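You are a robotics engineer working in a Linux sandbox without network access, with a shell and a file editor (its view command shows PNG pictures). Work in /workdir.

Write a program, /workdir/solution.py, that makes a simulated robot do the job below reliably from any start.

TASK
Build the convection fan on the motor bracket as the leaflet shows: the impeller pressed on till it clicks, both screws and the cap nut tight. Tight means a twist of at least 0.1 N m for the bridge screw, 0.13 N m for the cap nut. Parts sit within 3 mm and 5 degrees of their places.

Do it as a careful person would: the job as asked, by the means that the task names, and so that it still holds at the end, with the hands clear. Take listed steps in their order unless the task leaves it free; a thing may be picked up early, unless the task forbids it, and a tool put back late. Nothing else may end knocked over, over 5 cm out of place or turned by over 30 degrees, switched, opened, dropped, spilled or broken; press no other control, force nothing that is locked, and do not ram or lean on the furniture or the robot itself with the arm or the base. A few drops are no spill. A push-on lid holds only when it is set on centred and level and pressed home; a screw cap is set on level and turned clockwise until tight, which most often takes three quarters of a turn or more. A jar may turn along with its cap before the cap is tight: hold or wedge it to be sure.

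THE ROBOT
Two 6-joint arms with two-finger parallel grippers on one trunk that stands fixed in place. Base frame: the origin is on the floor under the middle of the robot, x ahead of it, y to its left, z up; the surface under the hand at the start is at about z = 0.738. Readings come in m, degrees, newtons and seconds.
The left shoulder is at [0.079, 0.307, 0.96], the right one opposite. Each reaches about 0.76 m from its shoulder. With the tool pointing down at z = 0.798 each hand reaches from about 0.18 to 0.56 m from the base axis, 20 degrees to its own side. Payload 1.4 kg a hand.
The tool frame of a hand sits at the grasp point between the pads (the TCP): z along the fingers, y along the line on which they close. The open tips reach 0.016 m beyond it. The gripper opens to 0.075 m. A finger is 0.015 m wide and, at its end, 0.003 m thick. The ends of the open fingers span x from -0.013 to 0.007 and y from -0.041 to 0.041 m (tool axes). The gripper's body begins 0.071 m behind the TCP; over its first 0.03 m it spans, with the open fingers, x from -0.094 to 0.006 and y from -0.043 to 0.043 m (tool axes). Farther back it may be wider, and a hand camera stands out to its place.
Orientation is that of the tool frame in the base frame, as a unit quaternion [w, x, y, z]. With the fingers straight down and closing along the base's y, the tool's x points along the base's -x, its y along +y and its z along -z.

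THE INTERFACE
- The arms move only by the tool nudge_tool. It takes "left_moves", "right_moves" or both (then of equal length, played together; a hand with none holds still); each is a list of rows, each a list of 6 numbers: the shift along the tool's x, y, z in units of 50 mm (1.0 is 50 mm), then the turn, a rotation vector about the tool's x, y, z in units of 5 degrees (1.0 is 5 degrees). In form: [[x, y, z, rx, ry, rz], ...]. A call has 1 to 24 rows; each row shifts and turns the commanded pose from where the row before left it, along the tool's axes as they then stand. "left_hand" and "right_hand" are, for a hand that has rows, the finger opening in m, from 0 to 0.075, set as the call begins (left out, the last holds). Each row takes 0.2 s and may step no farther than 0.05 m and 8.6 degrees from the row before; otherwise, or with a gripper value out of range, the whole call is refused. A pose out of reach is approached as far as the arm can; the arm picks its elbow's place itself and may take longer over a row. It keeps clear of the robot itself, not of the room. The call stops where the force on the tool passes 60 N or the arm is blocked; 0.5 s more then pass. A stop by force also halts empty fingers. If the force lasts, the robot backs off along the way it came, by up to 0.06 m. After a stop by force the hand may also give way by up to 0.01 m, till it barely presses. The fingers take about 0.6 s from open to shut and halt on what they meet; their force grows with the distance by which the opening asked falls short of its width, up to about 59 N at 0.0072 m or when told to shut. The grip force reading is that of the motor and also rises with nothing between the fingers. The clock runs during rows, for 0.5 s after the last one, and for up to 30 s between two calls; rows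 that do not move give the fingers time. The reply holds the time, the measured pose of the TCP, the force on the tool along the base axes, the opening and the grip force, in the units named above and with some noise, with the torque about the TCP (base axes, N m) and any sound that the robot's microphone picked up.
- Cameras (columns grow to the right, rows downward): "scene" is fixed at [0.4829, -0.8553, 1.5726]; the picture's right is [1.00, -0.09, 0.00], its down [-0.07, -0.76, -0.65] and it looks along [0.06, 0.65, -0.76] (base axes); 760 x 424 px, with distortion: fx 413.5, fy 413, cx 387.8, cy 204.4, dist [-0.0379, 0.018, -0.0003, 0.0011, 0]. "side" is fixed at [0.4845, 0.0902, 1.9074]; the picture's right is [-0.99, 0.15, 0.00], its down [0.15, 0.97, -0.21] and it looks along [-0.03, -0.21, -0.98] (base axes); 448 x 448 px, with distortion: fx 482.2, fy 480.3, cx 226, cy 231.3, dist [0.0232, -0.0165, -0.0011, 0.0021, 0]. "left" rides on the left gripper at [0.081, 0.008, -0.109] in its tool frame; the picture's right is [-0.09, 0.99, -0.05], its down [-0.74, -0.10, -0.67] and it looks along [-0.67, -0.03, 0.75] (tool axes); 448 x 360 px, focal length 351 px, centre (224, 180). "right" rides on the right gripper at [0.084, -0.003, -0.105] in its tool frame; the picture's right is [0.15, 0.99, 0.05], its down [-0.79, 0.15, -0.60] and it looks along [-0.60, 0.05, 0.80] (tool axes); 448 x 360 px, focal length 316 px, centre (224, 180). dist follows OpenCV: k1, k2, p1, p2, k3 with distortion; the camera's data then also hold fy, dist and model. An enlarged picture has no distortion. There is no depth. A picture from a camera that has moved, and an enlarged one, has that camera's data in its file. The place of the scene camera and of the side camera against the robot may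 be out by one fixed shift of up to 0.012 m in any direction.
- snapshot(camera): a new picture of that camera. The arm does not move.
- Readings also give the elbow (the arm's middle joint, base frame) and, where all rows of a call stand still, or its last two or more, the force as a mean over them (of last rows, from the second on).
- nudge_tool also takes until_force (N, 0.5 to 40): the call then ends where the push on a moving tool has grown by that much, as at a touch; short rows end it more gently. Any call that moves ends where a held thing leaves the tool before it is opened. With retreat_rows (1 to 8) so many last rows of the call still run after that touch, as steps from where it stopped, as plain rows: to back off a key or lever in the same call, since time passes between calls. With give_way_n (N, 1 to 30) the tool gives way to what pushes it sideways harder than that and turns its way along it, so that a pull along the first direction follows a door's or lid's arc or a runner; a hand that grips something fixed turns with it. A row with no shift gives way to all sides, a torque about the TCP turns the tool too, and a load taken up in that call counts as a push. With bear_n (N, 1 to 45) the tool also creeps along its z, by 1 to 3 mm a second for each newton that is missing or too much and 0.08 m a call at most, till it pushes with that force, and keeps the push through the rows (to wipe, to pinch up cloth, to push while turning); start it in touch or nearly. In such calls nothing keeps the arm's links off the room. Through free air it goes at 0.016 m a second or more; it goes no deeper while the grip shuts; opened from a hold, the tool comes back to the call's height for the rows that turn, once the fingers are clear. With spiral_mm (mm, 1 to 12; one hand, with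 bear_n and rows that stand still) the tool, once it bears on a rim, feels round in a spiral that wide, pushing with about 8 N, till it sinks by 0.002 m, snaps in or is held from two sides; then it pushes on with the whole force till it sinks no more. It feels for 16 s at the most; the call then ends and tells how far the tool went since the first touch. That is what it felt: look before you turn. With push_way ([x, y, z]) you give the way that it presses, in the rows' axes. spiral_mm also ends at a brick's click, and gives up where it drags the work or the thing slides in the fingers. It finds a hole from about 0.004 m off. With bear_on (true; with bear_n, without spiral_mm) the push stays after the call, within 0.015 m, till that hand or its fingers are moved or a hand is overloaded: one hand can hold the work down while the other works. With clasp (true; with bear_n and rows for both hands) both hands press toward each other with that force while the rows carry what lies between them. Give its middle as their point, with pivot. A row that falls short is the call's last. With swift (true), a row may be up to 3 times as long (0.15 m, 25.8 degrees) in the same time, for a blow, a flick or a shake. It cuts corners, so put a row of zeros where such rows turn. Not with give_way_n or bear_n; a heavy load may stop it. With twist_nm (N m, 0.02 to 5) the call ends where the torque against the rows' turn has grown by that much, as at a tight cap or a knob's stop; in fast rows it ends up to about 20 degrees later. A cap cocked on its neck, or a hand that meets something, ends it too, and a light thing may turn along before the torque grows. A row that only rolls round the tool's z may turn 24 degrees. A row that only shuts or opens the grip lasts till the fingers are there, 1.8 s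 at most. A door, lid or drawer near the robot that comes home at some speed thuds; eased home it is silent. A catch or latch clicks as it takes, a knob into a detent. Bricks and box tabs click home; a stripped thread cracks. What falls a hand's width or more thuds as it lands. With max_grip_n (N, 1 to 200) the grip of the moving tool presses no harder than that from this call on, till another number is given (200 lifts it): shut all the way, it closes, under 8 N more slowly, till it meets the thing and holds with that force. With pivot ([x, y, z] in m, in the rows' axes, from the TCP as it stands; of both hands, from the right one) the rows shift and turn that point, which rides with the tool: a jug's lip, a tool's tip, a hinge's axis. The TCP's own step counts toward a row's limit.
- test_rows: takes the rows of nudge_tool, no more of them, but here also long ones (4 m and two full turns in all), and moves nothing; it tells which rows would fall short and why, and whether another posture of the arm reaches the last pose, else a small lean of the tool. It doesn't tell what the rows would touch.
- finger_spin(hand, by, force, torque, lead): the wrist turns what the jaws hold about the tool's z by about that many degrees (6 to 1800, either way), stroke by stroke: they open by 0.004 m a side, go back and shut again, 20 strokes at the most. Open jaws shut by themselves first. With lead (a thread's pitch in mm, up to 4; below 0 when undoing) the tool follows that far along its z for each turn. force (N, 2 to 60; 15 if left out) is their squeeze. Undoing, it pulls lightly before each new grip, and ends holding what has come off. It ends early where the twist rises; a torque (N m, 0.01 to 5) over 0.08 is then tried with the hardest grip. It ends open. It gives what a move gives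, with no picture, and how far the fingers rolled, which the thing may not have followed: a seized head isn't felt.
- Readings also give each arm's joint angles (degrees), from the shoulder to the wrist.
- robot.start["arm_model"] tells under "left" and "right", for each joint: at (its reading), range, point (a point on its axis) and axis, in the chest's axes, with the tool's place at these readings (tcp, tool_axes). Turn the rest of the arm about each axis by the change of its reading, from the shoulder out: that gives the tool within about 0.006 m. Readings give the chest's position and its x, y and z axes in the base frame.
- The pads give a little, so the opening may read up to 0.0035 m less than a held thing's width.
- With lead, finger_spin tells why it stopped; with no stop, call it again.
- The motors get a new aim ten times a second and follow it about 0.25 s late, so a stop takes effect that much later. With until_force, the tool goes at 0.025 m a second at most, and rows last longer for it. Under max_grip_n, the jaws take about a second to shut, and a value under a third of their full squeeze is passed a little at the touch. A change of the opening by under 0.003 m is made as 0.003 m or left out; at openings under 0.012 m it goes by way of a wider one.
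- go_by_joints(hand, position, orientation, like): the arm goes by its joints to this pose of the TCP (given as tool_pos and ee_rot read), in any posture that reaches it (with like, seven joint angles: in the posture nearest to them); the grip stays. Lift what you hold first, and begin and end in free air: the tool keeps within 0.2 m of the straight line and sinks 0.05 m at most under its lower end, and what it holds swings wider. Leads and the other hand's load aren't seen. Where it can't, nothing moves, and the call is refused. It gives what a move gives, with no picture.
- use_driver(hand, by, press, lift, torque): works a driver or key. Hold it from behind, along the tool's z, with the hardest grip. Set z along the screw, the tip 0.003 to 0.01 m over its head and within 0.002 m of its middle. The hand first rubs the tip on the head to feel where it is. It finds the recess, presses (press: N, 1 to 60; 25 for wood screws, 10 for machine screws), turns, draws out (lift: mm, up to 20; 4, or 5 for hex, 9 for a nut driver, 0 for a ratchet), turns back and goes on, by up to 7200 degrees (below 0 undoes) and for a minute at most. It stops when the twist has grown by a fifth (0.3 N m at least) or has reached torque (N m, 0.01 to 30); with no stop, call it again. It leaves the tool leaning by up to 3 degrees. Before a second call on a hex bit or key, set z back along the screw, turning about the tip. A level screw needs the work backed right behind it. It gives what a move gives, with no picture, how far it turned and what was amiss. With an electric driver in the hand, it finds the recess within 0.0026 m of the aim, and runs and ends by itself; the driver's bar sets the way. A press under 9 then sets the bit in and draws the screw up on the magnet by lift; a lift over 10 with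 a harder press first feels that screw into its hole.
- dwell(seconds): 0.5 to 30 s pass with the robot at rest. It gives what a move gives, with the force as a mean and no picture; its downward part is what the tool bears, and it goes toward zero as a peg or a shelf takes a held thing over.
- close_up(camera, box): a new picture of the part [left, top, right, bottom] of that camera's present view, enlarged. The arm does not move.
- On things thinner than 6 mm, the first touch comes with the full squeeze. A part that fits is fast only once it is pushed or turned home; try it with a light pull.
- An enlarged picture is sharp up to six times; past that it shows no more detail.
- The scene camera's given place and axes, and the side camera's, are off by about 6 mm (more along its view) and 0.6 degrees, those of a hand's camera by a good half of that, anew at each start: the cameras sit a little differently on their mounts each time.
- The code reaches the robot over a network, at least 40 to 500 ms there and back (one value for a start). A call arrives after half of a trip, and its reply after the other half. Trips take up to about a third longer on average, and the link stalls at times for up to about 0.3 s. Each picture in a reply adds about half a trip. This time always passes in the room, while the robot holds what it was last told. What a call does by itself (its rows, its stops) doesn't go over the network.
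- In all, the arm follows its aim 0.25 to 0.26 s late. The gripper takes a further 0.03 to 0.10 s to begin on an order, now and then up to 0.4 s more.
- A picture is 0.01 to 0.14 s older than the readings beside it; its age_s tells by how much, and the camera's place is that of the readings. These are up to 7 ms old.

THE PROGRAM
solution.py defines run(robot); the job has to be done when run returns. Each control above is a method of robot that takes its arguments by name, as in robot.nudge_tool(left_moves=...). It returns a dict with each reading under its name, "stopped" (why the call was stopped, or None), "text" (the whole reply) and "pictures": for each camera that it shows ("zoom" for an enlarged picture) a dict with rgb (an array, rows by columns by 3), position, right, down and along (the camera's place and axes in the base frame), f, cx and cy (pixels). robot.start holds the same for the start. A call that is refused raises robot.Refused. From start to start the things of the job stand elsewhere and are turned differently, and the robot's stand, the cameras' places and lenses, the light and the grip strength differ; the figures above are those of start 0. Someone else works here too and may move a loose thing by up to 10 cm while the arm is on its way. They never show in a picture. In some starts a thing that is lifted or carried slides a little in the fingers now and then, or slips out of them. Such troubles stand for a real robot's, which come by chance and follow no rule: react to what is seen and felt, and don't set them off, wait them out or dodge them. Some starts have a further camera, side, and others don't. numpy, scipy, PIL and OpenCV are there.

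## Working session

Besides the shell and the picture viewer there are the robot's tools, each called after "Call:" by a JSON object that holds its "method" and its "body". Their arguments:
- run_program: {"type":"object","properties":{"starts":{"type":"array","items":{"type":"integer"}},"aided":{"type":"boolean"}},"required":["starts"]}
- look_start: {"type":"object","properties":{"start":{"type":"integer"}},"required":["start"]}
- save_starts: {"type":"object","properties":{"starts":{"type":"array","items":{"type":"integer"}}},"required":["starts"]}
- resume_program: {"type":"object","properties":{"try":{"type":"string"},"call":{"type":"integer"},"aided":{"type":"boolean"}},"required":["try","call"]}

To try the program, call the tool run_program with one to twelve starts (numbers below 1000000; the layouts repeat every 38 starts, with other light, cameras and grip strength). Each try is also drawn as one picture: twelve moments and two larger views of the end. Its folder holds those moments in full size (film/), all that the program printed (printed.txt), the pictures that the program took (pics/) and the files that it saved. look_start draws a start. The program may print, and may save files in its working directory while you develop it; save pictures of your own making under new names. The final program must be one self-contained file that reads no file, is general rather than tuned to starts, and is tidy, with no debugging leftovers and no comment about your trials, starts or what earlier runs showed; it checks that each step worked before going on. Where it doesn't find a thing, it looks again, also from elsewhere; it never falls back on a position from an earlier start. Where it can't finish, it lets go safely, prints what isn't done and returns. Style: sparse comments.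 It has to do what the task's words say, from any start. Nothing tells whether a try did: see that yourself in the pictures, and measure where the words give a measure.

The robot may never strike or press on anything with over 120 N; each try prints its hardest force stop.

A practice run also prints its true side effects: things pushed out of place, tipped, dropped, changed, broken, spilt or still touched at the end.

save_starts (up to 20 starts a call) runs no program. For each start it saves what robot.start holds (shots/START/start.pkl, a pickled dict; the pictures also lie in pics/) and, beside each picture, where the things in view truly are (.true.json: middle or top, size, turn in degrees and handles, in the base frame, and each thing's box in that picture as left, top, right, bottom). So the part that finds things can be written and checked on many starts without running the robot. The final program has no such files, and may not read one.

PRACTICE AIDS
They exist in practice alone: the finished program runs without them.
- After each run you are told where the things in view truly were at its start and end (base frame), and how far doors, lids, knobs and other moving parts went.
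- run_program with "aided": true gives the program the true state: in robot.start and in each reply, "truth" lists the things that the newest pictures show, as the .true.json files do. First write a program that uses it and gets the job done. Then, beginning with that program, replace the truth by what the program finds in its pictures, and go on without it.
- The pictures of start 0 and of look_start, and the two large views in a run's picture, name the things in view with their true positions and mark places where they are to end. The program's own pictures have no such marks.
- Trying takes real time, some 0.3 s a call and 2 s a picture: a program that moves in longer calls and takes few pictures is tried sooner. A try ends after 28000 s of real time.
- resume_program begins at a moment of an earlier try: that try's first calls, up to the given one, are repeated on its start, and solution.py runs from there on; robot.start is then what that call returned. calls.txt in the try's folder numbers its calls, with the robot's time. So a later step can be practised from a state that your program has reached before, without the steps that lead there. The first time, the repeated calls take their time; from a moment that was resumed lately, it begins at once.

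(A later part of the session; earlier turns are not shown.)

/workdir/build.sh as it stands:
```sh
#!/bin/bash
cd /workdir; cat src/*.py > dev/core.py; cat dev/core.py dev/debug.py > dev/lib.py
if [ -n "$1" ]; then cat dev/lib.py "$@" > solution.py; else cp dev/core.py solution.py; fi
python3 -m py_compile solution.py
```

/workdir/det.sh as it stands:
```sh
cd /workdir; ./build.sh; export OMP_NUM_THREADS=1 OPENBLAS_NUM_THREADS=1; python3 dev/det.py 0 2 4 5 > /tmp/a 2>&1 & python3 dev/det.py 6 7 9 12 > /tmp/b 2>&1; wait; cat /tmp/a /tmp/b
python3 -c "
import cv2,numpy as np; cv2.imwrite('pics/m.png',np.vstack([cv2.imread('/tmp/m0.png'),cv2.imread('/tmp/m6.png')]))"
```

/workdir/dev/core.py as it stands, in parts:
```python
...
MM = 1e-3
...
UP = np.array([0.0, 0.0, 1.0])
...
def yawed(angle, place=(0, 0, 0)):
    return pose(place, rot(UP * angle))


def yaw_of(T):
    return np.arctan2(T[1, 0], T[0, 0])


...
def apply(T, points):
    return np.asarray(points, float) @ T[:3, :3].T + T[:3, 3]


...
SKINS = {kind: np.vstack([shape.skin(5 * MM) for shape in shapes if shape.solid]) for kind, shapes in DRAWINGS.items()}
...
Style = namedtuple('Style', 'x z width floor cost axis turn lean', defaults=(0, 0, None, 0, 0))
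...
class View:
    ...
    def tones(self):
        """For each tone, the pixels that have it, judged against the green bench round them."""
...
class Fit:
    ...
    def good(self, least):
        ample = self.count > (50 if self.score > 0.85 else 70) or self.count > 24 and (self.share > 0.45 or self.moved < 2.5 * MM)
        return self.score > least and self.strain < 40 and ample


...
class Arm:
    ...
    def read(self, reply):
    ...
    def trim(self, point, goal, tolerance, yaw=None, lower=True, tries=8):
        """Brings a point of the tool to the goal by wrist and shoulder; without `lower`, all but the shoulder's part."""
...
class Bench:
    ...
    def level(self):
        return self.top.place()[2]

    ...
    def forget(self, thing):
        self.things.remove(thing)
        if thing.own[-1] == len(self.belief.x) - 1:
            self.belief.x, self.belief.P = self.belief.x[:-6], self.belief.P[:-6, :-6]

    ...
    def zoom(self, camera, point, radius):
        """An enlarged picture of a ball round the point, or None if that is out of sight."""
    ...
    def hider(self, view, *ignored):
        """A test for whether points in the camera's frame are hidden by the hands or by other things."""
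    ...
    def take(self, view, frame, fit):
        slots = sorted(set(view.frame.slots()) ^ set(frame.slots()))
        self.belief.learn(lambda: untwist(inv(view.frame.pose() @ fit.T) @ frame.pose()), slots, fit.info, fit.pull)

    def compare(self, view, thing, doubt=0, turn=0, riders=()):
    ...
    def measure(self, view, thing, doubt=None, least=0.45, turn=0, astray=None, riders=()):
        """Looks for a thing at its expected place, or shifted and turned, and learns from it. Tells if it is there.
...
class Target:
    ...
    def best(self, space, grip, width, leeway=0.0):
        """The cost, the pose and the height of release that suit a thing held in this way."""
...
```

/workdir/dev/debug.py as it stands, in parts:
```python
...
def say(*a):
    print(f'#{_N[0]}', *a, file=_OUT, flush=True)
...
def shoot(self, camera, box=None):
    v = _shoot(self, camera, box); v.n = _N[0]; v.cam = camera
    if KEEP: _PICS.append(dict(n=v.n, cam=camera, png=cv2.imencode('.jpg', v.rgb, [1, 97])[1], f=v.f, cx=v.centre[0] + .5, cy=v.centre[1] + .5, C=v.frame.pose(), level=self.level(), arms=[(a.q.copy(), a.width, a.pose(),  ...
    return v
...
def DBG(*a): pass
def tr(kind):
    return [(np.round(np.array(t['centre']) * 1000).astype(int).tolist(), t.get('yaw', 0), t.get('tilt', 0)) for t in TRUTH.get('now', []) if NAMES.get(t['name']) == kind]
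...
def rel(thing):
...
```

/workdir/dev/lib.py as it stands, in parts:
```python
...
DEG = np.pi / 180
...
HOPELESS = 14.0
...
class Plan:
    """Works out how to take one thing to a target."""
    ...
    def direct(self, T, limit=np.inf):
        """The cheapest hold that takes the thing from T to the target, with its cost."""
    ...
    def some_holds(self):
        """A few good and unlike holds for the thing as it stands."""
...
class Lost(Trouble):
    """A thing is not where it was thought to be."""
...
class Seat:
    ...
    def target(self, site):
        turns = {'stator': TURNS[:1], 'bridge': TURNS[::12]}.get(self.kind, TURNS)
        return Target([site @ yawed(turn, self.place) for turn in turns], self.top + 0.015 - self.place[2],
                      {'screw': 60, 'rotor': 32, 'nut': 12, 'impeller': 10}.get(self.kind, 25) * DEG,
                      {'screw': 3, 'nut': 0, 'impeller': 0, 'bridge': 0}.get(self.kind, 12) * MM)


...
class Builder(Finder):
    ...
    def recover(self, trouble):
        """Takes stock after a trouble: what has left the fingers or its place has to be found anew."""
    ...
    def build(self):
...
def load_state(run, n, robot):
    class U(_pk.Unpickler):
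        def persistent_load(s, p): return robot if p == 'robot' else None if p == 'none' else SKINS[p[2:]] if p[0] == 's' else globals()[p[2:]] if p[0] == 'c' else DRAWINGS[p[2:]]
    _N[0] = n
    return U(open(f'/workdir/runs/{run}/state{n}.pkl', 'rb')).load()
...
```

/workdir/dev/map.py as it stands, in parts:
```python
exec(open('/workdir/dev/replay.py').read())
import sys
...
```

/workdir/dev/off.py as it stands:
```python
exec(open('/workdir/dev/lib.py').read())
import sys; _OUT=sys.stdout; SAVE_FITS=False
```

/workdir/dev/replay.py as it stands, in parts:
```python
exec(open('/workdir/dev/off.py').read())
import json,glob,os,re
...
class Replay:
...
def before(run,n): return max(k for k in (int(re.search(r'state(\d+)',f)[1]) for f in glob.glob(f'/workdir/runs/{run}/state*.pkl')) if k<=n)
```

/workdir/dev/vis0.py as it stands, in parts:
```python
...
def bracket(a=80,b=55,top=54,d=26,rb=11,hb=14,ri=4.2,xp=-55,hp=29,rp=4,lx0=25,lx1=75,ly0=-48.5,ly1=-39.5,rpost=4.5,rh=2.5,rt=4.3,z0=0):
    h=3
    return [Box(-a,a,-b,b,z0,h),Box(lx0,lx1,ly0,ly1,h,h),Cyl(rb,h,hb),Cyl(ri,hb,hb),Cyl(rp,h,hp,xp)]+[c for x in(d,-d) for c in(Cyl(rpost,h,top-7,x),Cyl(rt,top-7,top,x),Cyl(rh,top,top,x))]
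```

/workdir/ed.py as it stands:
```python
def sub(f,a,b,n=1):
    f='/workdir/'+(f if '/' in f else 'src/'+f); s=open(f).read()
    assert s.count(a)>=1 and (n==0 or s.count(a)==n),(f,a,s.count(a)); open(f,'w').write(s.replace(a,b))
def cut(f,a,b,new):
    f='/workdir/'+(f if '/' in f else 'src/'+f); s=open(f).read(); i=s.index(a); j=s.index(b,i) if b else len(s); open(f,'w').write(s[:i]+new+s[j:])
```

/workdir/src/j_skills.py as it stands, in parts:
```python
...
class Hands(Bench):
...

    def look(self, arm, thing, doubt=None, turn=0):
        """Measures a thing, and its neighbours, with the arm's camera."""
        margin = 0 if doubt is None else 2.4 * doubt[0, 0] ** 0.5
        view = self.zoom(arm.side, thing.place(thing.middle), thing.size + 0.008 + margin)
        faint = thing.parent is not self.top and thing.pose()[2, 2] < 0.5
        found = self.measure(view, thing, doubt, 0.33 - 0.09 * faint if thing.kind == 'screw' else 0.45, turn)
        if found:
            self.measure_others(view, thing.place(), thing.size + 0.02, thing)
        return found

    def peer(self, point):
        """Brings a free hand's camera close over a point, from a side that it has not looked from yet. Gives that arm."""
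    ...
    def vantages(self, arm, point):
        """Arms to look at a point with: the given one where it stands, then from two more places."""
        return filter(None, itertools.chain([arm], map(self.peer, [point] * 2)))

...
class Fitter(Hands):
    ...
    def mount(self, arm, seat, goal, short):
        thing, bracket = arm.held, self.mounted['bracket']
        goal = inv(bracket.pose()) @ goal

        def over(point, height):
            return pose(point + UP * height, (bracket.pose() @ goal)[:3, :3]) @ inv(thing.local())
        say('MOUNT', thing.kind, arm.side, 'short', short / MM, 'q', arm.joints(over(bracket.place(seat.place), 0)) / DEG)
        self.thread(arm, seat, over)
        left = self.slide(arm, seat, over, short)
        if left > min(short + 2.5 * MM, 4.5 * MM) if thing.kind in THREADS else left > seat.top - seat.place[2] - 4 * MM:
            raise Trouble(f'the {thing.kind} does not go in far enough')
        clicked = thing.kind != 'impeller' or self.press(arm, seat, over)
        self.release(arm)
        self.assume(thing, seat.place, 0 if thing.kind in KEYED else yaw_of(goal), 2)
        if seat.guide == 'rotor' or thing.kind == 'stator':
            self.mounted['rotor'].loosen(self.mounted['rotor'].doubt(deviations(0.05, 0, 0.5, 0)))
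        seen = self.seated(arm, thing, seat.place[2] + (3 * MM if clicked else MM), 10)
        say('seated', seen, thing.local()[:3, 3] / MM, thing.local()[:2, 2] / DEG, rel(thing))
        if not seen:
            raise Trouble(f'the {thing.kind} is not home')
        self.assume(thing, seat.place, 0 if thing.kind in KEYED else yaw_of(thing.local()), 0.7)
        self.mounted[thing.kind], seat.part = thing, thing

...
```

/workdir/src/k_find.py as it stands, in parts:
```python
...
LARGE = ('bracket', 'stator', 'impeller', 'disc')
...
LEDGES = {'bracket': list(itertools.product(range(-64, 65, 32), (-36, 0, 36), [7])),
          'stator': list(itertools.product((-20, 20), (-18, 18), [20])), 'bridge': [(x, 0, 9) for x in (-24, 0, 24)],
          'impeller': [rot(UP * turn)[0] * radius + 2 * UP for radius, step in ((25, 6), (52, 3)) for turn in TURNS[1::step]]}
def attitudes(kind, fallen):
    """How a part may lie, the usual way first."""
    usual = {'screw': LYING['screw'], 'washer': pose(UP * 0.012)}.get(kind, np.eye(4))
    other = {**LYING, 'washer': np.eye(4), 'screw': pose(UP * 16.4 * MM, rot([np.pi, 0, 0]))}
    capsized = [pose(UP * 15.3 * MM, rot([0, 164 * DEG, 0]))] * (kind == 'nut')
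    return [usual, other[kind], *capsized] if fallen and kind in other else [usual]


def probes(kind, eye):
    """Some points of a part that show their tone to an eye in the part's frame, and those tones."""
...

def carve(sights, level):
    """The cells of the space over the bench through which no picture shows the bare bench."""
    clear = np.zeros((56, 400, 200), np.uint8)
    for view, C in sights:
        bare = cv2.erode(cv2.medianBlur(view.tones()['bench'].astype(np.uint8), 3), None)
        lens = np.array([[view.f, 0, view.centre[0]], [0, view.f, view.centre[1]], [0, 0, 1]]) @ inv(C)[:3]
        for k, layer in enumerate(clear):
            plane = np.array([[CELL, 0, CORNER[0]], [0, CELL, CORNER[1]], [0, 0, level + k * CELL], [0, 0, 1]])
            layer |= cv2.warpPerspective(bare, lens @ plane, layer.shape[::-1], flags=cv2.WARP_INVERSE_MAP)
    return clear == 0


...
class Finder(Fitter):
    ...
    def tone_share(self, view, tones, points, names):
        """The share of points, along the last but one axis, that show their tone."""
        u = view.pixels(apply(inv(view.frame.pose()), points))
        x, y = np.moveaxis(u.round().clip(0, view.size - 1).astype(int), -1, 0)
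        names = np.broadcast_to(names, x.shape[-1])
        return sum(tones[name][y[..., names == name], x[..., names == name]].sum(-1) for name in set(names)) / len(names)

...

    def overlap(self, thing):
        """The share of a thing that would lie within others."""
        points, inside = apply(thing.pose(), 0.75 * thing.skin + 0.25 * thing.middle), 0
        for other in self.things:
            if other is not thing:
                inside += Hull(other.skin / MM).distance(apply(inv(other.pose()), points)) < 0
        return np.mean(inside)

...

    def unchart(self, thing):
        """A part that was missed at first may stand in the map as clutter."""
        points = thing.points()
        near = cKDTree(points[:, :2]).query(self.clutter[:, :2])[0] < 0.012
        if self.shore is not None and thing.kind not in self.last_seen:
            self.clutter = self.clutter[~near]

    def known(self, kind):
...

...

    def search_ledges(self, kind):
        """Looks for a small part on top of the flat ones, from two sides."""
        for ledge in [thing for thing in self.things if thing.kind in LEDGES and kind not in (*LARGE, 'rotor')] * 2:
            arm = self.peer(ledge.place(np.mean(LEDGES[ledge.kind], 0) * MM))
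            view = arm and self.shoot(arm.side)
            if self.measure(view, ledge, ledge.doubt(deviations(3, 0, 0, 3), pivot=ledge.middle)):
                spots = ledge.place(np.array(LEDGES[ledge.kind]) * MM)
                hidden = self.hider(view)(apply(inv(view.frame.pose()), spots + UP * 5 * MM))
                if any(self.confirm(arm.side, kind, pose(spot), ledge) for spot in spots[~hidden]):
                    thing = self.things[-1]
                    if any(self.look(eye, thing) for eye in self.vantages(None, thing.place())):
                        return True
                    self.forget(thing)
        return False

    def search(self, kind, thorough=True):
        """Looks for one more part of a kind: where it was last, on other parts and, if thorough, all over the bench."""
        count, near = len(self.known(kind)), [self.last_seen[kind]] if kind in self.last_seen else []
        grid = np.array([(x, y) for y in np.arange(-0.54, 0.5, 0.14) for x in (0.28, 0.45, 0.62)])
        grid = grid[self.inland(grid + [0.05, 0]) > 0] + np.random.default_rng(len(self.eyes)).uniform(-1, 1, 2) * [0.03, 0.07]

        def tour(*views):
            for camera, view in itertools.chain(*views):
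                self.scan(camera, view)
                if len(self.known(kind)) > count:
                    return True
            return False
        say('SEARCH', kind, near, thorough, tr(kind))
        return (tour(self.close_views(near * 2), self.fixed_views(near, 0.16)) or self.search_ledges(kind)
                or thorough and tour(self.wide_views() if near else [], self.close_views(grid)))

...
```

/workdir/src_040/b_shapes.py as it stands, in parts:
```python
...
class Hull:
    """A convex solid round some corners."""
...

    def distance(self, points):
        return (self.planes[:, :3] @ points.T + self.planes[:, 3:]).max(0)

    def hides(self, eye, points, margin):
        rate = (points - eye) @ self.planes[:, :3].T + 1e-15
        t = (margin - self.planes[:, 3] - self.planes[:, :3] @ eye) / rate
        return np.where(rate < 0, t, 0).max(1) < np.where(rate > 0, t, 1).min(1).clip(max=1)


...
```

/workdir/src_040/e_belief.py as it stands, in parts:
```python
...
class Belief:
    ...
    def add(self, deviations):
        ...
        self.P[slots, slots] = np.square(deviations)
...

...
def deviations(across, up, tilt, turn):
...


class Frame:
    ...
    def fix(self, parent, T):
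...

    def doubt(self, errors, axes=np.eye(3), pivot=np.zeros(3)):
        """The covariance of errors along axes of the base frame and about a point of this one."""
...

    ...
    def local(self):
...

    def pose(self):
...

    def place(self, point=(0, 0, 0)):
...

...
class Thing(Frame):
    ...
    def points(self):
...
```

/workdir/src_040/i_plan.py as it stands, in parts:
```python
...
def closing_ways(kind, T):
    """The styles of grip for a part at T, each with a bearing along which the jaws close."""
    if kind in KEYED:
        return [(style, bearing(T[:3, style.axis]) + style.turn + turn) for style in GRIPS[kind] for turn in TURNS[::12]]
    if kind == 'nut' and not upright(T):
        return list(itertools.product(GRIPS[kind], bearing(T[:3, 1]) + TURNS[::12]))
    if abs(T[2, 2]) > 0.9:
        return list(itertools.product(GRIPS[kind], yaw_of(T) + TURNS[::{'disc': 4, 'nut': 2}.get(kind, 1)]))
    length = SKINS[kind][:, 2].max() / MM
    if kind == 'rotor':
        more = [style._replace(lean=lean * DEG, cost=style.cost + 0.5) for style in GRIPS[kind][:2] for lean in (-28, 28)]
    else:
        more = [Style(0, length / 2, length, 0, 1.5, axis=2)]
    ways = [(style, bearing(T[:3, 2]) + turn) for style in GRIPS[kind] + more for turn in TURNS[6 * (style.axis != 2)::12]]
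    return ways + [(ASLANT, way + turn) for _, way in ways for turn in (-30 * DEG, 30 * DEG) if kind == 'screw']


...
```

```bash
cd /workdir && python3 - <<'E'
exec(open('/workdir/ed.py').read())
sub('b_shapes.py',"""    def hides(self, eye, points, margin):
        ray, e = points""","""    def distance(self, points):
        return np.max([norm((points - self.centre)[:, :2], axis=1) - self.radius, self.low - points[:, 2], points[:, 2] - self.high], 0)

    def hides(self, eye, points, margin):
        ray, e = points""")
f='k_find.py'
cut(f,"    def overlap(self, thing):","    def unchart(",'''    def overlap(self, points, things, exact=False):
        """The share of the points that lie within things, or within their hulls."""
        inside = 0
        for thing in things:
            solids = [shape for shape in thing.shapes if shape.solid] if exact else [Hull(thing.skin / MM)]
            inside += np.min([solid.distance(apply(inv(thing.pose()), points)) for solid in solids], 0) < 0
        return np.mean(inside)

    def likeness(self, view, kind, T, ledge, least):
        """The fit of a part some millimetres off T, its merit, and whether its edges and its colours are there."""
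        thing = self.add(kind, T, np.zeros(6))
        thing.fix(view.frame, T)
        errors = deviations(7 + 50 * thing.size, 1, 1, 5) if ledge else deviations(2 + 50 * thing.size, 3, 1, 5)
        fit = self.compare(view, thing, thing.doubt(errors, pivot=thing.middle), np.pi)
        self.forget(thing)
        if fit:
            T, (points, names) = view.frame.pose() @ fit.T, probes(kind, inv(fit.T)[:3, 3])
            colour = self.tone_share(view, view.tones(), apply(T, points), names)
            borne = not ledge or self.overlap(apply(T, thing.middle) - np.outer(np.arange(14) * MM, UP), [ledge], True)
            say('confirm', view.cam, kind, T[:3, 3] / MM, f'{fit.score:.2f} {fit.share:.2f} {fit.count} {colour:.2f} {self.overlap(core(kind, T), self.things, ledge):.2f}', borne); DBG(view, thing, fit)
            if fit.good(least) and (colour > 0.55 or kind in LARGE) and borne and self.overlap(core(kind, T), self.things, ledge) < 0.2:
                return fit, fit.score * min(fit.share, 0.7) - 0.002 * fit.strain, fit.share > min(0.7, 1.5 - fit.score)
        return fit, 0, False

    def confirm(self, camera, kind, T, ledge=None, least=0.55):
        """Takes an enlarged picture of a candidate, and adds the part in the attitude that matches best.

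        Where a ledge is named, T is no more than a spot on that part."""
        thing = self.add(kind, T, np.zeros(6))
        centre = thing.place(thing.middle)
        self.forget(thing)
        floor, margin, fallen = (T[2, 3], 0.023, True) if ledge else (self.level(), 0.01, kind in self.last_seen)
        crowded = not ledge and self.overlap(core(kind, T), self.things) > 0.4
        view, found = None if crowded else self.zoom(camera, centre, 1.3 * thing.size + margin), [(None, 0, False, None)]
        for attitude in attitudes(kind, fallen)[bool(ledge) and kind == 'washer':] if view else []:
            ray, middle = centre - view.frame.place(), apply(attitude, thing.middle)
            guess = pose(centre + ray * (floor + middle[2] - centre[2]) / ray[2] - middle) @ attitude
            found.append((*self.likeness(view, kind, guess, ledge, least), attitude))
        fit, _, there, attitude = max(found, key=lambda entry: entry[1])
        if there:
            T = view.frame.pose() @ fit.T @ inv(attitude)
            thing = self.add(kind, yawed(yaw_of(T), [*T[:2, 3], floor]) @ attitude,
                             deviations(100, 4 if fallen and not ledge else 0.1, 0.1, 20), ledge)
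            self.take(view, thing, fit)
            self.fresh[thing] = camera if camera in self.fixed else None
            say('FOUND', kind, thing.place(thing.middle) / MM, round(thing.pose()[2, 2], 1), ledge and ledge.kind, tr(kind))
            if kind == 'washer' and attitude[2, 3] and not self.known('rest'):
                self.fresh[self.add('rest', pose([*thing.place()[:2], self.level()]), deviations(4, 0.1, 0.1, 5))] = None
            self.unchart(self.things[-1])
        return there

''')
sub(f,"def carve(sights, level):",'''def core(kind, T):
    """Points well within a part at T."""
    return apply(T, 0.75 * SKINS[kind] + 0.25 * SKINS[kind].mean(0))


def carve(sights, level):''')
cut(f,"    def search_ledges(","    def search(self",'''    def search_ledges(self, kind):
        """Looks for a small part on top of the flat ones, from two sides; a screw shows but faintly on them."""
        ledges = [thing for thing in self.things if thing.kind in LEDGES and kind not in (*LARGE, 'rotor')]
        ledges.sort(key=lambda ledge: norm(ledge.place() - self.last_seen.get(kind, 0)))
        for least, ledge in itertools.product((0.55, 0.42 if kind == 'screw' else 0.55), ledges):
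            arm = self.peer(ledge.place(np.mean(LEDGES[ledge.kind], 0) * MM))
            view = arm and self.shoot(arm.side)
            if self.measure(view, ledge, ledge.doubt(deviations(3, 0, 0, 3), pivot=ledge.middle)):
                spots = ledge.place(np.array(LEDGES[ledge.kind]) * MM)
                hidden = self.hider(view)(apply(inv(view.frame.pose()), spots + UP * 5 * MM))
                if any(self.confirm(arm.side, kind, pose(spot), ledge, least) for spot in spots[~hidden]):
                    thing = self.things[-1]
                    if any(self.look(eye, thing, least=0.38) for eye in self.vantages(None, thing.place())):
                        return True
                    self.forget(thing)
        return False

''')
f='j_skills.py'
sub(f,"def look(self, arm, thing, doubt=None, turn=0):","def look(self, arm, thing, doubt=None, turn=0, least=0.0):")
sub(f,"0.33 - 0.09 * faint if thing.kind == 'screw' else 0.45, turn)","max(least, 0.33 - 0.09 * faint if thing.kind == 'screw' else 0.45), turn)")
sub(f,"""        clicked = thing.kind != 'impeller'""","""        if thing.kind == 'screw':  # off its post's middle it would topple
            arm.trim(thing.local()[:3, 3], bracket.place(seat.place + UP * min(short, left)), 0.6 * MM, tries=3)
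            say('bedded', (thing.place() - bracket.place(seat.place)) / MM, rel(thing))
        clicked = thing.kind != 'impeller'""")
E
sed -n 1,101p src/e_belief.py | grep -n "class Thing" -A32; cat dev/debug.py | head -80
```

```text
85:class Thing(Frame):
86-    def __init__(self, kind, *placing):
87-        super().__init__(*placing)
88-        self.kind, self.shapes, self.skin, self.weight = kind, DRAWINGS[kind], SKINS[kind], WEIGHTS.get(kind, 0)
89-        self.middle = (self.skin.min(0) + self.skin.max(0)) / 2
90-        self.size = norm(self.skin - self.middle, axis=1).max()
91-
92-    def points(self):
93-        return apply(self.pose(), self.skin)
94-
95-    def turns(self, most):
96-        """Steps of turning about the vertical through its middle, as far as they make it look different."""
97-        up, step = self.pose()[2, :3], np.clip(6 * MM / self.size, 5 * DEG, 15 * DEG)
98-        n = int(round(min(most, SYMMETRY.get(self.kind, 0) / 2 if abs(up[2]) > 0.9 else np.pi) / step))
99-        return [pose(self.middle, rot(up * k * step)) @ pose(-self.middle) for k in range(-n, n + 1)]
100-
101-

# ======== development harness ========
import pickle as _pk, time as _time, traceback as _tb
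np.set_printoptions(suppress=True, precision=2, linewidth=200)
_OUT = None; _N = [0]; _PICS = []; _CALLS = []; TRUTH = {}; _FITS = []; SAVE_FITS = True; KEEP = True
NAMES = {'motor bracket': 'bracket', 'motor rotor': 'rotor', 'motor stator': 'stator', 'thrust bush': 'bush', 'bearing bridge': 'bridge', 'cooling disc': 'disc', 'shaft collar': 'collar', 'fiber washer': 'washer', 'bridge screw': 'screw', 'fan impeller': 'impeller', 'cap nut': 'nut', 'long spacer': 'long spacer', 'short spacer': 'short spacer'}
def say(*a):
    print(f'#{_N[0]}', *a, file=_OUT, flush=True)
_STD = ('tool_pos', 'ee_rot', 'contact_force', 'mean force', 'wrist_torque', 'grip_width', 'grasp_force', 'joint angles', 'elbow', 'chest', 'joints allow', 'times; it', 'taken', 'stops so far')
class Spy:
    def __init__(s, robot): s.r = robot; s.start = robot.start; s.Refused = robot.Refused
    def __getattr__(s, name):
        f = getattr(s.r, name)
        def call(**kw):
            _N[0] += 1
            r = f(**kw)
            ex = [l for l in r['text'].split('\n') if not l.startswith('t:') and not any(k in l.split(':')[0] for k in _STD)]
            if ex or r['stopped']: say('  REPLY', name, r['stopped'], ex)
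            if 'truth' in r: TRUTH['now'] = r['truth']
            _CALLS.append((_N[0], name, kw, {k: v for k, v in r.items() if k != 'pictures'}))
            return r
        return call
def draw(view, items, sc=1, im=None):
    if im is None: im = cv2.resize(np.ascontiguousarray(view.rgb[..., ::-1]), None, fx=sc, fy=sc, interpolation=cv2.INTER_CUBIC)
    for shapes, T, col, hid in items:
        P = outline(shapes, T, 4 * T[2, 3] / view.f)[0]; P = apply(T, P)
        if hid: P = P[~hid(P)]
        for x, y in view.pixels(P).clip(-9, 3000): cv2.circle(im, (int(round((x + .5) * sc - .5)), int(round((y + .5) * sc - .5))), sc // 2, col, -1)
    return im
_shoot = Bench.shoot
def shoot(self, camera, box=None):
    v = _shoot(self, camera, box); v.n = _N[0]; v.cam = camera
    if KEEP: _PICS.append(dict(n=v.n, cam=camera, png=cv2.imencode('.jpg', v.rgb, [1, 97])[1], f=v.f, cx=v.centre[0] + .5, cy=v.centre[1] + .5, C=v.frame.pose(), level=self.level(), arms=[(a.q.copy(), a.width, a.pose(), a.mount, a.camera.local(), a.play.copy(), a.held and a.held.kind) for a in self.arms], truth=TRUTH.get('now'), things=[(t.kind, t.pose()) for t in self.things]))
    return v
Bench.shoot = shoot
_match = match
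def match(view, shapes, guesses, hidden):
    fit = _match(view, shapes, guesses, hidden); expected = guesses[len(guesses) // 2][0]
    name = next((n for n, s in DRAWINGS.items() if s is shapes or shapes[0] in s), 'other')
    if hasattr(view, 'n') and SAVE_FITS:
        C = view.frame.pose()
        if fit:
            say(f'   fit {view.cam} {name} score {fit.score:.2f} n {fit.count} share {fit.share:.2f} strain {fit.strain:.1f} d', C[:3, :3] @ (fit.T[:3, 3] - expected[:3, 3]) / MM, (C @ expected)[:3, :3] @ untwist(inv(expected) @ fit.T)[3:] / DEG)
            _FITS.append(dict(n=view.n, name=name, T=fit.T, info=fit.info, pull=fit.pull, score=fit.score, strain=fit.strain))
        else: say(f'   fit {view.cam} {name} none')
        view.im = draw(view, [(shapes, fit.T, (0, 0, 255) if fit.good(.45) else (255, 0, 255), hidden)] if fit else [(shapes, expected, (255, 255, 0), hidden)], im=getattr(view, 'im', None)); view.k = getattr(view, 'k', 0) + 1
        if fit: cv2.putText(view.im, f'{name} {fit.score:.2f} {fit.strain:.0f}', (3, 15 + 13 * view.k), 0, .4, (0, 255, 255), 1)
        cv2.imwrite(f'f{view.n:04d}.jpg', view.im, [1, 90])
    return fit
def true_pose(t, level):
    k = NAMES[t['name']]; c = np.array(t['centre']); T = yawed(t['yaw'] * DEG, [c[0], c[1], level + (0.012 if k == 'washer' else 0)])
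    if k == 'stator': T = T @ pose([-0.016, 0, 0])
    if k == 'screw': T = T @ yawed(np.pi / 2) @ pose([-.0078, 0, 0]) @ LYING['screw']
    return T
def run(robot):
    global _OUT
    _OUT = open('log.txt', 'w'); t0 = _time.time()
    if 'truth' in robot.start: TRUTH['now'] = robot.start['truth']
    try: main(Spy(robot))
    except Exception: say(_tb.format_exc()); print('EXC', _tb.format_exc()[-300:])
    finally:
        say('real', _time.time() - t0, 'cpu', _time.process_time(), 'MB', __import__('resource').getrusage(0).ru_maxrss // 1024)
        _pk.dump((_CALLS, _FITS), open('log.pkl', 'wb'))
        for k in range(0, len(_PICS), 60): _pk.dump(_PICS[k:k + 60], open(f'pics{k // 60}.pkl', 'wb'))

def from_truth(B, robot):
    TR = [t for t in robot.start['truth'] if t['name'] in NAMES]
    level = np.mean([t['centre'][2] - t['size'][2] / 2 for t in TR if NAMES[t['name']] not in ('washer', 'screw')])
    B.top.T = pose(UP * level); B.belief.fade(B.top.own, .1, 0)
    for t in TR: B.add(NAMES[t['name']], true_pose(t, level), deviations(1.5, 0, 0, 1 if NAMES[t['name']] != 'screw' else 3))
    edge = min(t['centre'][0] for t in TR) - .03
    B.edge = edge
    B.mounted['bracket'] = next(t for t in B.things if t.kind == 'bracket')
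def calibrate(B):
    for A in B.arms: A.relax()
    for A in B.arms:
        br = min((t for t in B.things if t.kind in ('bracket', 'stator')), key=lambda t: norm(t.place() - A.base) + .1 * (t.kind == 'stator'))
        P = br.place() + UP * .01; far = max(0, norm((P - A.base)[:2]) - .42) * 150
        for w, (h, yaw, tilt) in zip((.075, .04, .075), [(.18, 0, 10), (.13, -30, 30), (.16, 60, 10)]):
            for extra in range(0, 40, 5):
```

```bash
cd /workdir && ./build.sh dev/full.py && cat dev/off.py dev/full.py; sed -n '80,200p' dev/debug.py | grep -n "def DBG" -A3; cat > /tmp/t24.py <<'E'
import sys
src=open('/workdir/dev/lib.py').read().replace("        ledges.sort(key","        sorted(ledges,key")
open('/tmp/libt.py','w').write(src)
exec(open('/workdir/dev/replay.py').read().replace("exec(open('/workdir/dev/off.py').read())",open('/workdir/dev/off.py').read().replace('/workdir/dev/lib.py','/tmp/libt.py')))
run='040_start38'
for a,b in ((472,520),(869,900)):
    n=before(run,a); R=Replay(run,b); B=load_state(run,n,R); _N[0]=n
    try:
        if a==472:
            s=[t for t in B.things if t.kind=='screw' and t.parent is B.mounted['bracket']]
            if s: B.recover(Lost(s[0]))
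        B.search('screw',a>800)
    except End as e: print('end',e)
E
python3 /tmp/t24.py 2>&1 | grep -v "  fit" | grep -E "FOUND|end|Err|line|confirm.* 0\.[4-9][0-9] [01]\.[0-9]* [0-9]+ " | cut -c1-150
```

```text
exec(open('/workdir/dev/lib.py').read())
import sys; _OUT=sys.stdout; SAVE_FITS=False
LIMIT = 7000
def main(robot):
    global KEEP
    KEEP = False
    B = Builder(robot)
    try: B.build(); say('DONE')
    except (Trouble, robot.Refused) as e: say('GAVE UP', e, _tb.format_exc()); print('GAVE UP', e)
    B.persist(B.finish)
    audit(B, robot)
26:def DBG(*a): pass
27-def tr(kind):
28-    return [(np.round(np.array(t['centre']) * 1000).astype(int).tolist(), t.get('yaw', 0), t.get('tilt', 0)) for t in TRUTH.get('now', []) if NAMES.get(t['name']) == kind]
29-CZ = {'rotor': 59.4, 'long spacer': 8, 'stator': 14.5, 'short spacer': 6, 'bush': 5.25, 'bridge': 4.5, 'screw': 8.2, 'disc': 6, 'collar': 6, 'impeller': 9, 'washer': 2, 'nut': 8}
#888 confirm side screw [341.02  12.15 738.93] 0.41 1.00 79 0.54 0.00 True
#889 confirm side screw [454.94 -23.76 736.52] 0.42 0.92 76 0.40 0.00 True
#890 confirm side screw [476.78 -67.58 735.61] 0.42 0.90 79 0.27 0.00 True
#895 confirm right screw [421.15 -52.24 743.41] 0.67 1.00 165 1.00 0.00 0.21428571428571427
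#895 FOUND screw [417.87 -44.77 745.83] 0.2 bracket [([410, -92, 797], 154.0, 0), ([418, -44, 749], 36.0, 76)]
end 896
```

```bash
cd /workdir && ls runs/040_start38/state4*; sed -n '106,200p' dev/debug.py; python3 /tmp/t24.py 2>&1 | grep -v "  fit" | head -8 | cut -c1-150
```

```text
runs/040_start38/state407.pkl
runs/040_start38/state428.pkl
runs/040_start38/state439.pkl
def tr(kind):
    return [(np.round(np.array(t['centre']) * 1000).astype(int).tolist(), t.get('yaw', 0), t.get('tilt', 0)) for t in TRUTH.get('now', []) if NAMES.get(t['name']) == kind]
CZ = {'rotor': 59.4, 'long spacer': 8, 'stator': 14.5, 'short spacer': 6, 'bush': 5.25, 'bridge': 4.5, 'screw': 8.2, 'disc': 6, 'collar': 6, 'impeller': 9, 'washer': 2, 'nut': 8}
def rel(thing):
    "true place of the thing's origin in the bracket's frame (if upright), its yaw and tilt"
    b = tr('bracket'); t = tr(thing.kind)
    if b: TRUTH['b'] = b
    b = TRUTH.get('b')
    if not b or not t: return 'T?'
    c, yaw, tilt = min(t, key=lambda e: norm(np.array(e[0]) * MM - thing.place(thing.middle)))
    p = rot(-UP * b[0][1] * DEG) @ (np.array(c) - b[0][0]) + [-16 * (thing.kind == 'stator'), 0, 29 - CZ.get(thing.kind, 29)]
    return f'T({p[0]:.0f},{p[1]:.0f},{p[2]:.0f} y{yaw:.0f} t{tilt})'
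LIMIT = 1e9
def CHECKPOINT(B, pending):
    if _time.time() - _T0 > LIMIT: raise SystemError('time limit')
    if not pending and _N[0] > TRUTH.get('saved', -9) + 3: save_state(B); TRUTH['saved'] = _N[0]
_T0 = _time.time()

def audit(B, robot):
    for cam in B.fixed:
        T = robot.snapshot(camera=cam).get('truth', [])
        b = next((t for t in T if t['name'] == 'motor bracket'), None)
        if b: say('AUDIT', '; '.join(f"{NAMES[t['name']][:7]} {','.join('%.0f' % v for v in rot(-UP * b['yaw'] * DEG) @ (np.array(t['centre']) - b['centre']) / MM + [-16 * ('stator' in t['name']), 0, 29 - CZ[NAMES[t['name']]]])} t{t.get('tilt')}" for t in T if t['name'] in NAMES and t is not b)); break
_scan = Finder.scan
def scan(self, *a):
    if _time.time() - _T0 > LIMIT: raise SystemError('time limit')
    return _scan(self, *a)
Finder.scan = scan
#439 SEARCH screw [] False []
#869 SEARCH screw [array([ 0.44, -0.14,  0.8 ])] True [([387, 203, 742], 126.0, 76), ([407, -88, 823], -78.0, 1)]
#871 cand screw [347.39 -42.58 737.09] 0.84
#872 confirm left screw [338.03 -44.14 743.24] 0.28 1.00 236 0.46 0.00 True
#872 confirm left screw [342.03 -47.14 754.78] 0.22 1.00 193 0.96 0.00 True
#872 cand screw [341.24   5.95 737.09] 0.61
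#873 confirm left screw [347.03  -3.57 739.47] 0.26 0.84 198 1.00 0.00 True
#873 confirm left screw [342.65  -2.82 751.5 ] 0.22 0.93 184 0.81 0.00 True
```

```bash
cd /workdir && cat > /tmp/t24.py <<'E'
import sys
src=open('/workdir/dev/lib.py').read().replace("        ledges.sort(key","        sorted(ledges,key").replace("if thing.kind == 'screw':  # off","if 0: #")
open('/tmp/libt.py','w').write(src)
exec(open('/workdir/dev/replay.py').read().replace("exec(open('/workdir/dev/off.py').read())",open('/workdir/dev/off.py').read().replace('/workdir/dev/lib.py','/tmp/libt.py')))
run='040_start38'
R=Replay(run,520); B=load_state(run,439,R); _N[0]=439
CHECKPOINT=lambda *a:0
try: B.build()
except End as e: print('end',e)
th=B.things[-1]; print(th.kind, th.local()[:3,3]/MM)
seat=next(s for s in B.seats if not s.done)
P=Plan(B,th,seat.target(B.site)); print(P.direct(th.pose(),HOPELESS)[0],[(h.arm.side,round(h.cost,2),round(h.tilt/DEG)) for h in P.some_holds()])
E
python3 /tmp/t24.py 2>&1 | grep -v "  fit" | tail -8 | cut -c1-250
```

```text
#508 confirm left screw [ 438.52 -151.6   780.32] 0.48 0.52 86 0.40 0.50 1.0
#509 confirm left screw [ 420.8  -116.07  779.38] 0.64 0.38 61 0.65 0.57 0.7142857142857143
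#513 confirm left screw [412.17 -95.29 801.54] 0.71 1.00 162 1.00 0.00 0.6428571428571429
#513 confirm left screw [ 417.26 -107.87  815.63] 0.38 0.97 129 0.85 0.00 0.35714285714285715
#513 FOUND screw [ 415.1  -102.94  803.64] 0.2 bridge [([387, 203, 742], 126.0, 76), ([415, -102, 806], -117.0, 76)]
end 514
screw [-22.47   0.11  11.45]
inf [('left', np.float64(9.04), 45), ('right', np.float64(9.45), -9), ('right', np.float64(9.66), -25), ('right', np.float64(9.91), 45)]
```

```bash
cd /workdir && python3 - <<'E'
exec(open('/workdir/ed.py').read())
sub('i_plan.py',"        more = [Style(0, length / 2, length, 0, 1.5, axis=2)]\n","        more = [Style(0, length / 2, length, 0, 1.5, axis=2)] + [Style(0, 3.5, 6, 0, 2.5)] * (kind == 'screw')\n")
E
./build.sh dev/full.py; python3 /tmp/t24.py 2>&1 | tail -1; ./win.sh 6 040 2150 2210 | grep -v "regrip" | cut -c1-200 | tail -12; ./win.sh 19 040 1545 1642 | cut -c1-200 | tail -32
```

```text
inf [('left', np.float64(6.09), 56), ('right', np.float64(7.24), 0), ('right', np.float64(8.39), -18), ('left', np.float64(9.04), 45), ('right', np.float64(9.45), -9), ('right', np.float64(9.66), -25), ('right', np.float64(9.91), 45)]
#2150 stroke False 3 2.54 [-6.43 -6.96 0.71] 9.7 0.03 T(26,0,55 y-77 t0) 18.0 [([412, -100, 759], -84.0, 0)]
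#2156 stroke True 60 2.71 [-9.57 -9.71 1.08] 9.7 0.03 T(26,0,54 y-139 t0) 18.0 [([412, -100, 759], -84.0, 0)]
#2164 stroke False 3 2.72 [-8.38 -6.54 0.01] 9.5 -0.01 T(26,0,54 y-132 t0) 18.0 [([412, -100, 759], -84.0, 0)]
#2171 stroke True 60 2.88 [-9.56 -8.12 0.82] 9.7 0.07 T(26,0,54 y166 t0) 18.0 [([412, -100, 759], -84.0, 0)]
#2179 stroke False 2 2.89 [-7.5 -6.21 0.03] 10.0 0.05 T(26,0,54 y-173 t0) 19.0 [([412, -100, 759], -84.0, 0)]
#2187 stroke False 5 2.9 [-5.92 -7.92 0.32] 9.7 0.04 T(26,0,54 y-179 t0) 19.0 [([412, -100, 759], -84.0, 0)]
#2195 stroke False 3 2.91 [-8.64 -6.18 0.17] 9.7 0.07 T(26,0,54 y178 t0) 19.0 [([412, -100, 759], -84.0, 0)]
#2206 unseen T(26,0,54 y178 t0)
#2206 TROUBLE the screw is not where it should be [([409, -74, 791], -159.0, 0), ([415, -126, 792], 178.0, 0)]
#2206 Traceback (most recent call last):
#2206 real 7029.02 cpu 149.03 MB 275
#1572 prove 0.00 T(0,0,117 y-101 t0) -19.0 [([317, -21, 848], 66.0, 0)]
#1573 prove 0.02 T(0,0,117 y-105 t0) -19.0 [([317, -21, 848], 66.0, 0)]
#1574 prove -0.01 T(1,1,117 y-109 t1) -19.0 [([318, -21, 848], 66.0, 0)]
#1575 prove 0.02 T(0,0,117 y-113 t0) -19.0 [([317, -21, 848], 66.0, 0)]
#1576 prove -0.00 T(1,1,117 y-117 t1) -19.0 [([317, -21, 848], 66.0, 0)]
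#1577 prove 0.05 T(0,0,117 y-121 t0) -19.0 [([317, -21, 848], 66.0, 0)]
#1578 prove 0.02 T(0,0,117 y-125 t0) -19.0 [([317, -21, 848], 66.0, 0)]
#1579 prove 0.02 T(0,0,117 y-129 t0) -19.0 [([317, -21, 848], 66.0, 0)]
#1580 prove 0.03 T(1,-1,117 y-133 t0) -19.0 [([317, -21, 848], 66.0, 0)]
#1581 prove 0.02 T(1,-1,117 y-136 t0) -19.0 [([317, -21, 848], 66.0, 0)]
#1582 prove 0.05 T(-1,-1,117 y-140 t0) -20.0 [([316, -21, 848], 65.0, 0)]
#1586 regrip [-2. 1.22 15.84] [ 1.93 -1.59 0. ] 25.5 58.1
#1589 stroke False 121 5.52 [-27.42 -6.05 -1.74] 24.6 -0.03 T(-2,1,117 y146 t1) -75.0 [([285, -21, 770], -42.0, 0)]
#1592 regrip [ 1.31 0.69 16.81] [-4. -4. 0.] 0.0 44.5
#1592 TROUBLE the fingers find nothing to turn [([544, 113, 748], -82.0, 0)]
#1606 shifted bracket False
#1606 WEDGE [100.96 55. -90. ] 125.09 1.51
#1610 shifted impeller False
#1613 TIGHTEN right 46.39 -49.60
#1616 shifted nut False
#1622 regrip [ 0.22 0.51 15.07] [0. 0. 0.] 25.2 58.1
#1625 stroke False 4 5.53 [ 0.06 -0.03 -1.69] 25.2 0.03 T(1,-1,117 y144 t1) -76.0 [([285, -21, 770], -42.0, 0)]
#1630 regrip [-1.39 0.83 15.14] [ 0.12 -0.11 0. ] 25.2 57.3
#1631 prove 0.01 T(1,-1,117 y140 t1) -80.0 [([285, -22, 848], 5.0, 1)]
#1632 prove 0.06 T(-0,-1,117 y137 t0) -83.0 [([284, -21, 848], 2.0, 1)]
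#1633 prove 0.14 T(-1,-2,117 y134 t1) -87.0 [([283, -22, 848], -2.0, 1)]
#1634 prove 0.24 T(-2,-3,117 y130 t1) -90.0 [([282, -21, 848], -5.0, 1)]
#1637 shifted impeller False
#1638 tight True True [ -0.65 -0.44 115.77] T(-2,-3,117 y131 t1)
#1640 DONE
#1642 AUDIT long sp -26,1,7 t0; short s -25,-0,43 t0; long sp 25,-1,7 t0; short s 25,-1,43 t0; rotor 0,0,8 t0; stator 1,-1,23 t0; bush 0,0,44 t0; bridge -1,-1,55 t0; disc
#1642 real 4842.97 cpu 315.63 MB 265
```

```bash
cd /workdir && sed -i "0,/^for /s//LOOKOUTS=[l for l in LOOKOUTS if l[2]>20]\nfor /" dev/det.py && head -12 dev/det.py | cut -c1-160 && bash det.sh 2>&1 | cut -c1-220 | tail -24
```

```text
exec(open('/workdir/dev/off.py').read()); exec(open('/workdir/dev/fake.py').read())
KEEP=False; Arm.relax=lambda s:0; Builder.search=lambda s,*k:0; LOG=[]
def say(*a): LOG.append(a)
IM=[]
def DBG(v,t,f):
    im=draw(v,[(t.shapes,f.T,(0,0,255),None)],2); u=v.pixels(apply(f.T,t.middle))*2; r=int(v.f*2*(t.size*1.6+.004)/f.T[2,3]); LOG[-1]+=(cv2.resize(cv2.getRectSu
LOOKOUTS=[l for l in LOOKOUTS if l[2]>20]
for n in map(int,sys.argv[1:]):
    R=Fake(n); B=Builder(R); t0=_time.time(); LOG.clear()
    lev=np.mean([t['centre'][2]-t['size'][2]/2 for t in R.truth if NAMES[t['name']] not in('washer','screw')])
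    TP=[(NAMES[t['name']],true_pose(t,lev)) for t in R.truth]; TP+=[('rest',T) for k,T in TP if k=='washer']
    def err(k,p): return min(norm((T[:3,3]-p)[:2]) for kk,T in TP if kk==k)
[ WARN:0@129.775] global loadsave.cpp:1063 imwrite_ Unsupported depth image for selected encoder is fallbacked to CV_8U.
0 fresh [] []
0 end {} 80 21 level -3.5776375249327863 []
2 fresh ['screw', 'screw', 'screw', 'screw'] [('screw', 'side'), ('screw', 'left'), ('screw', 'left'), ('screw', 'left'), ('screw', 'left'), ('screw', 'left'), ('screw', 'side'), ('screw', 'right'), ('screw', 'right')]
2 end {'long spacer': 1} 154 45 level -3.2751607444198028 [('screw', 18)]
4 fresh [] []
4 end {} 76 29 level 1.9423595397789484 [('screw', 18), ('screw', 16)]
5 fresh ['short spacer'] []
5 end {} 104 33 level -2.2692027252230185 []
[ WARN:0@111.396] global loadsave.cpp:1063 imwrite_ Unsupported depth image for selected encoder is fallbacked to CV_8U.
6 fresh [] []
6 end {} 98 24 level -2.8802370600072846 []
7 fresh [] []
7 end {} 121 28 level -4.088929655837292 [('screw', 15)]
9 fresh [] []
9 end {} 86 31 level -1.3313464072371994 [('screw', 17)]
12 fresh [] []
12 end {} 84 27 level -2.861913848414277 []
```

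```bash
cd /workdir && ./build.sh dev/full.py && rm -rf src_041 && cp -r src src_041 && cp dev/lib.py dev/lib041.py && python3 -m pyflakes dev/lib.py 2>/dev/null | head; df -h /workdir | tail -1
```

```text
/dev/vda        252G   14G   68G  17% /
```

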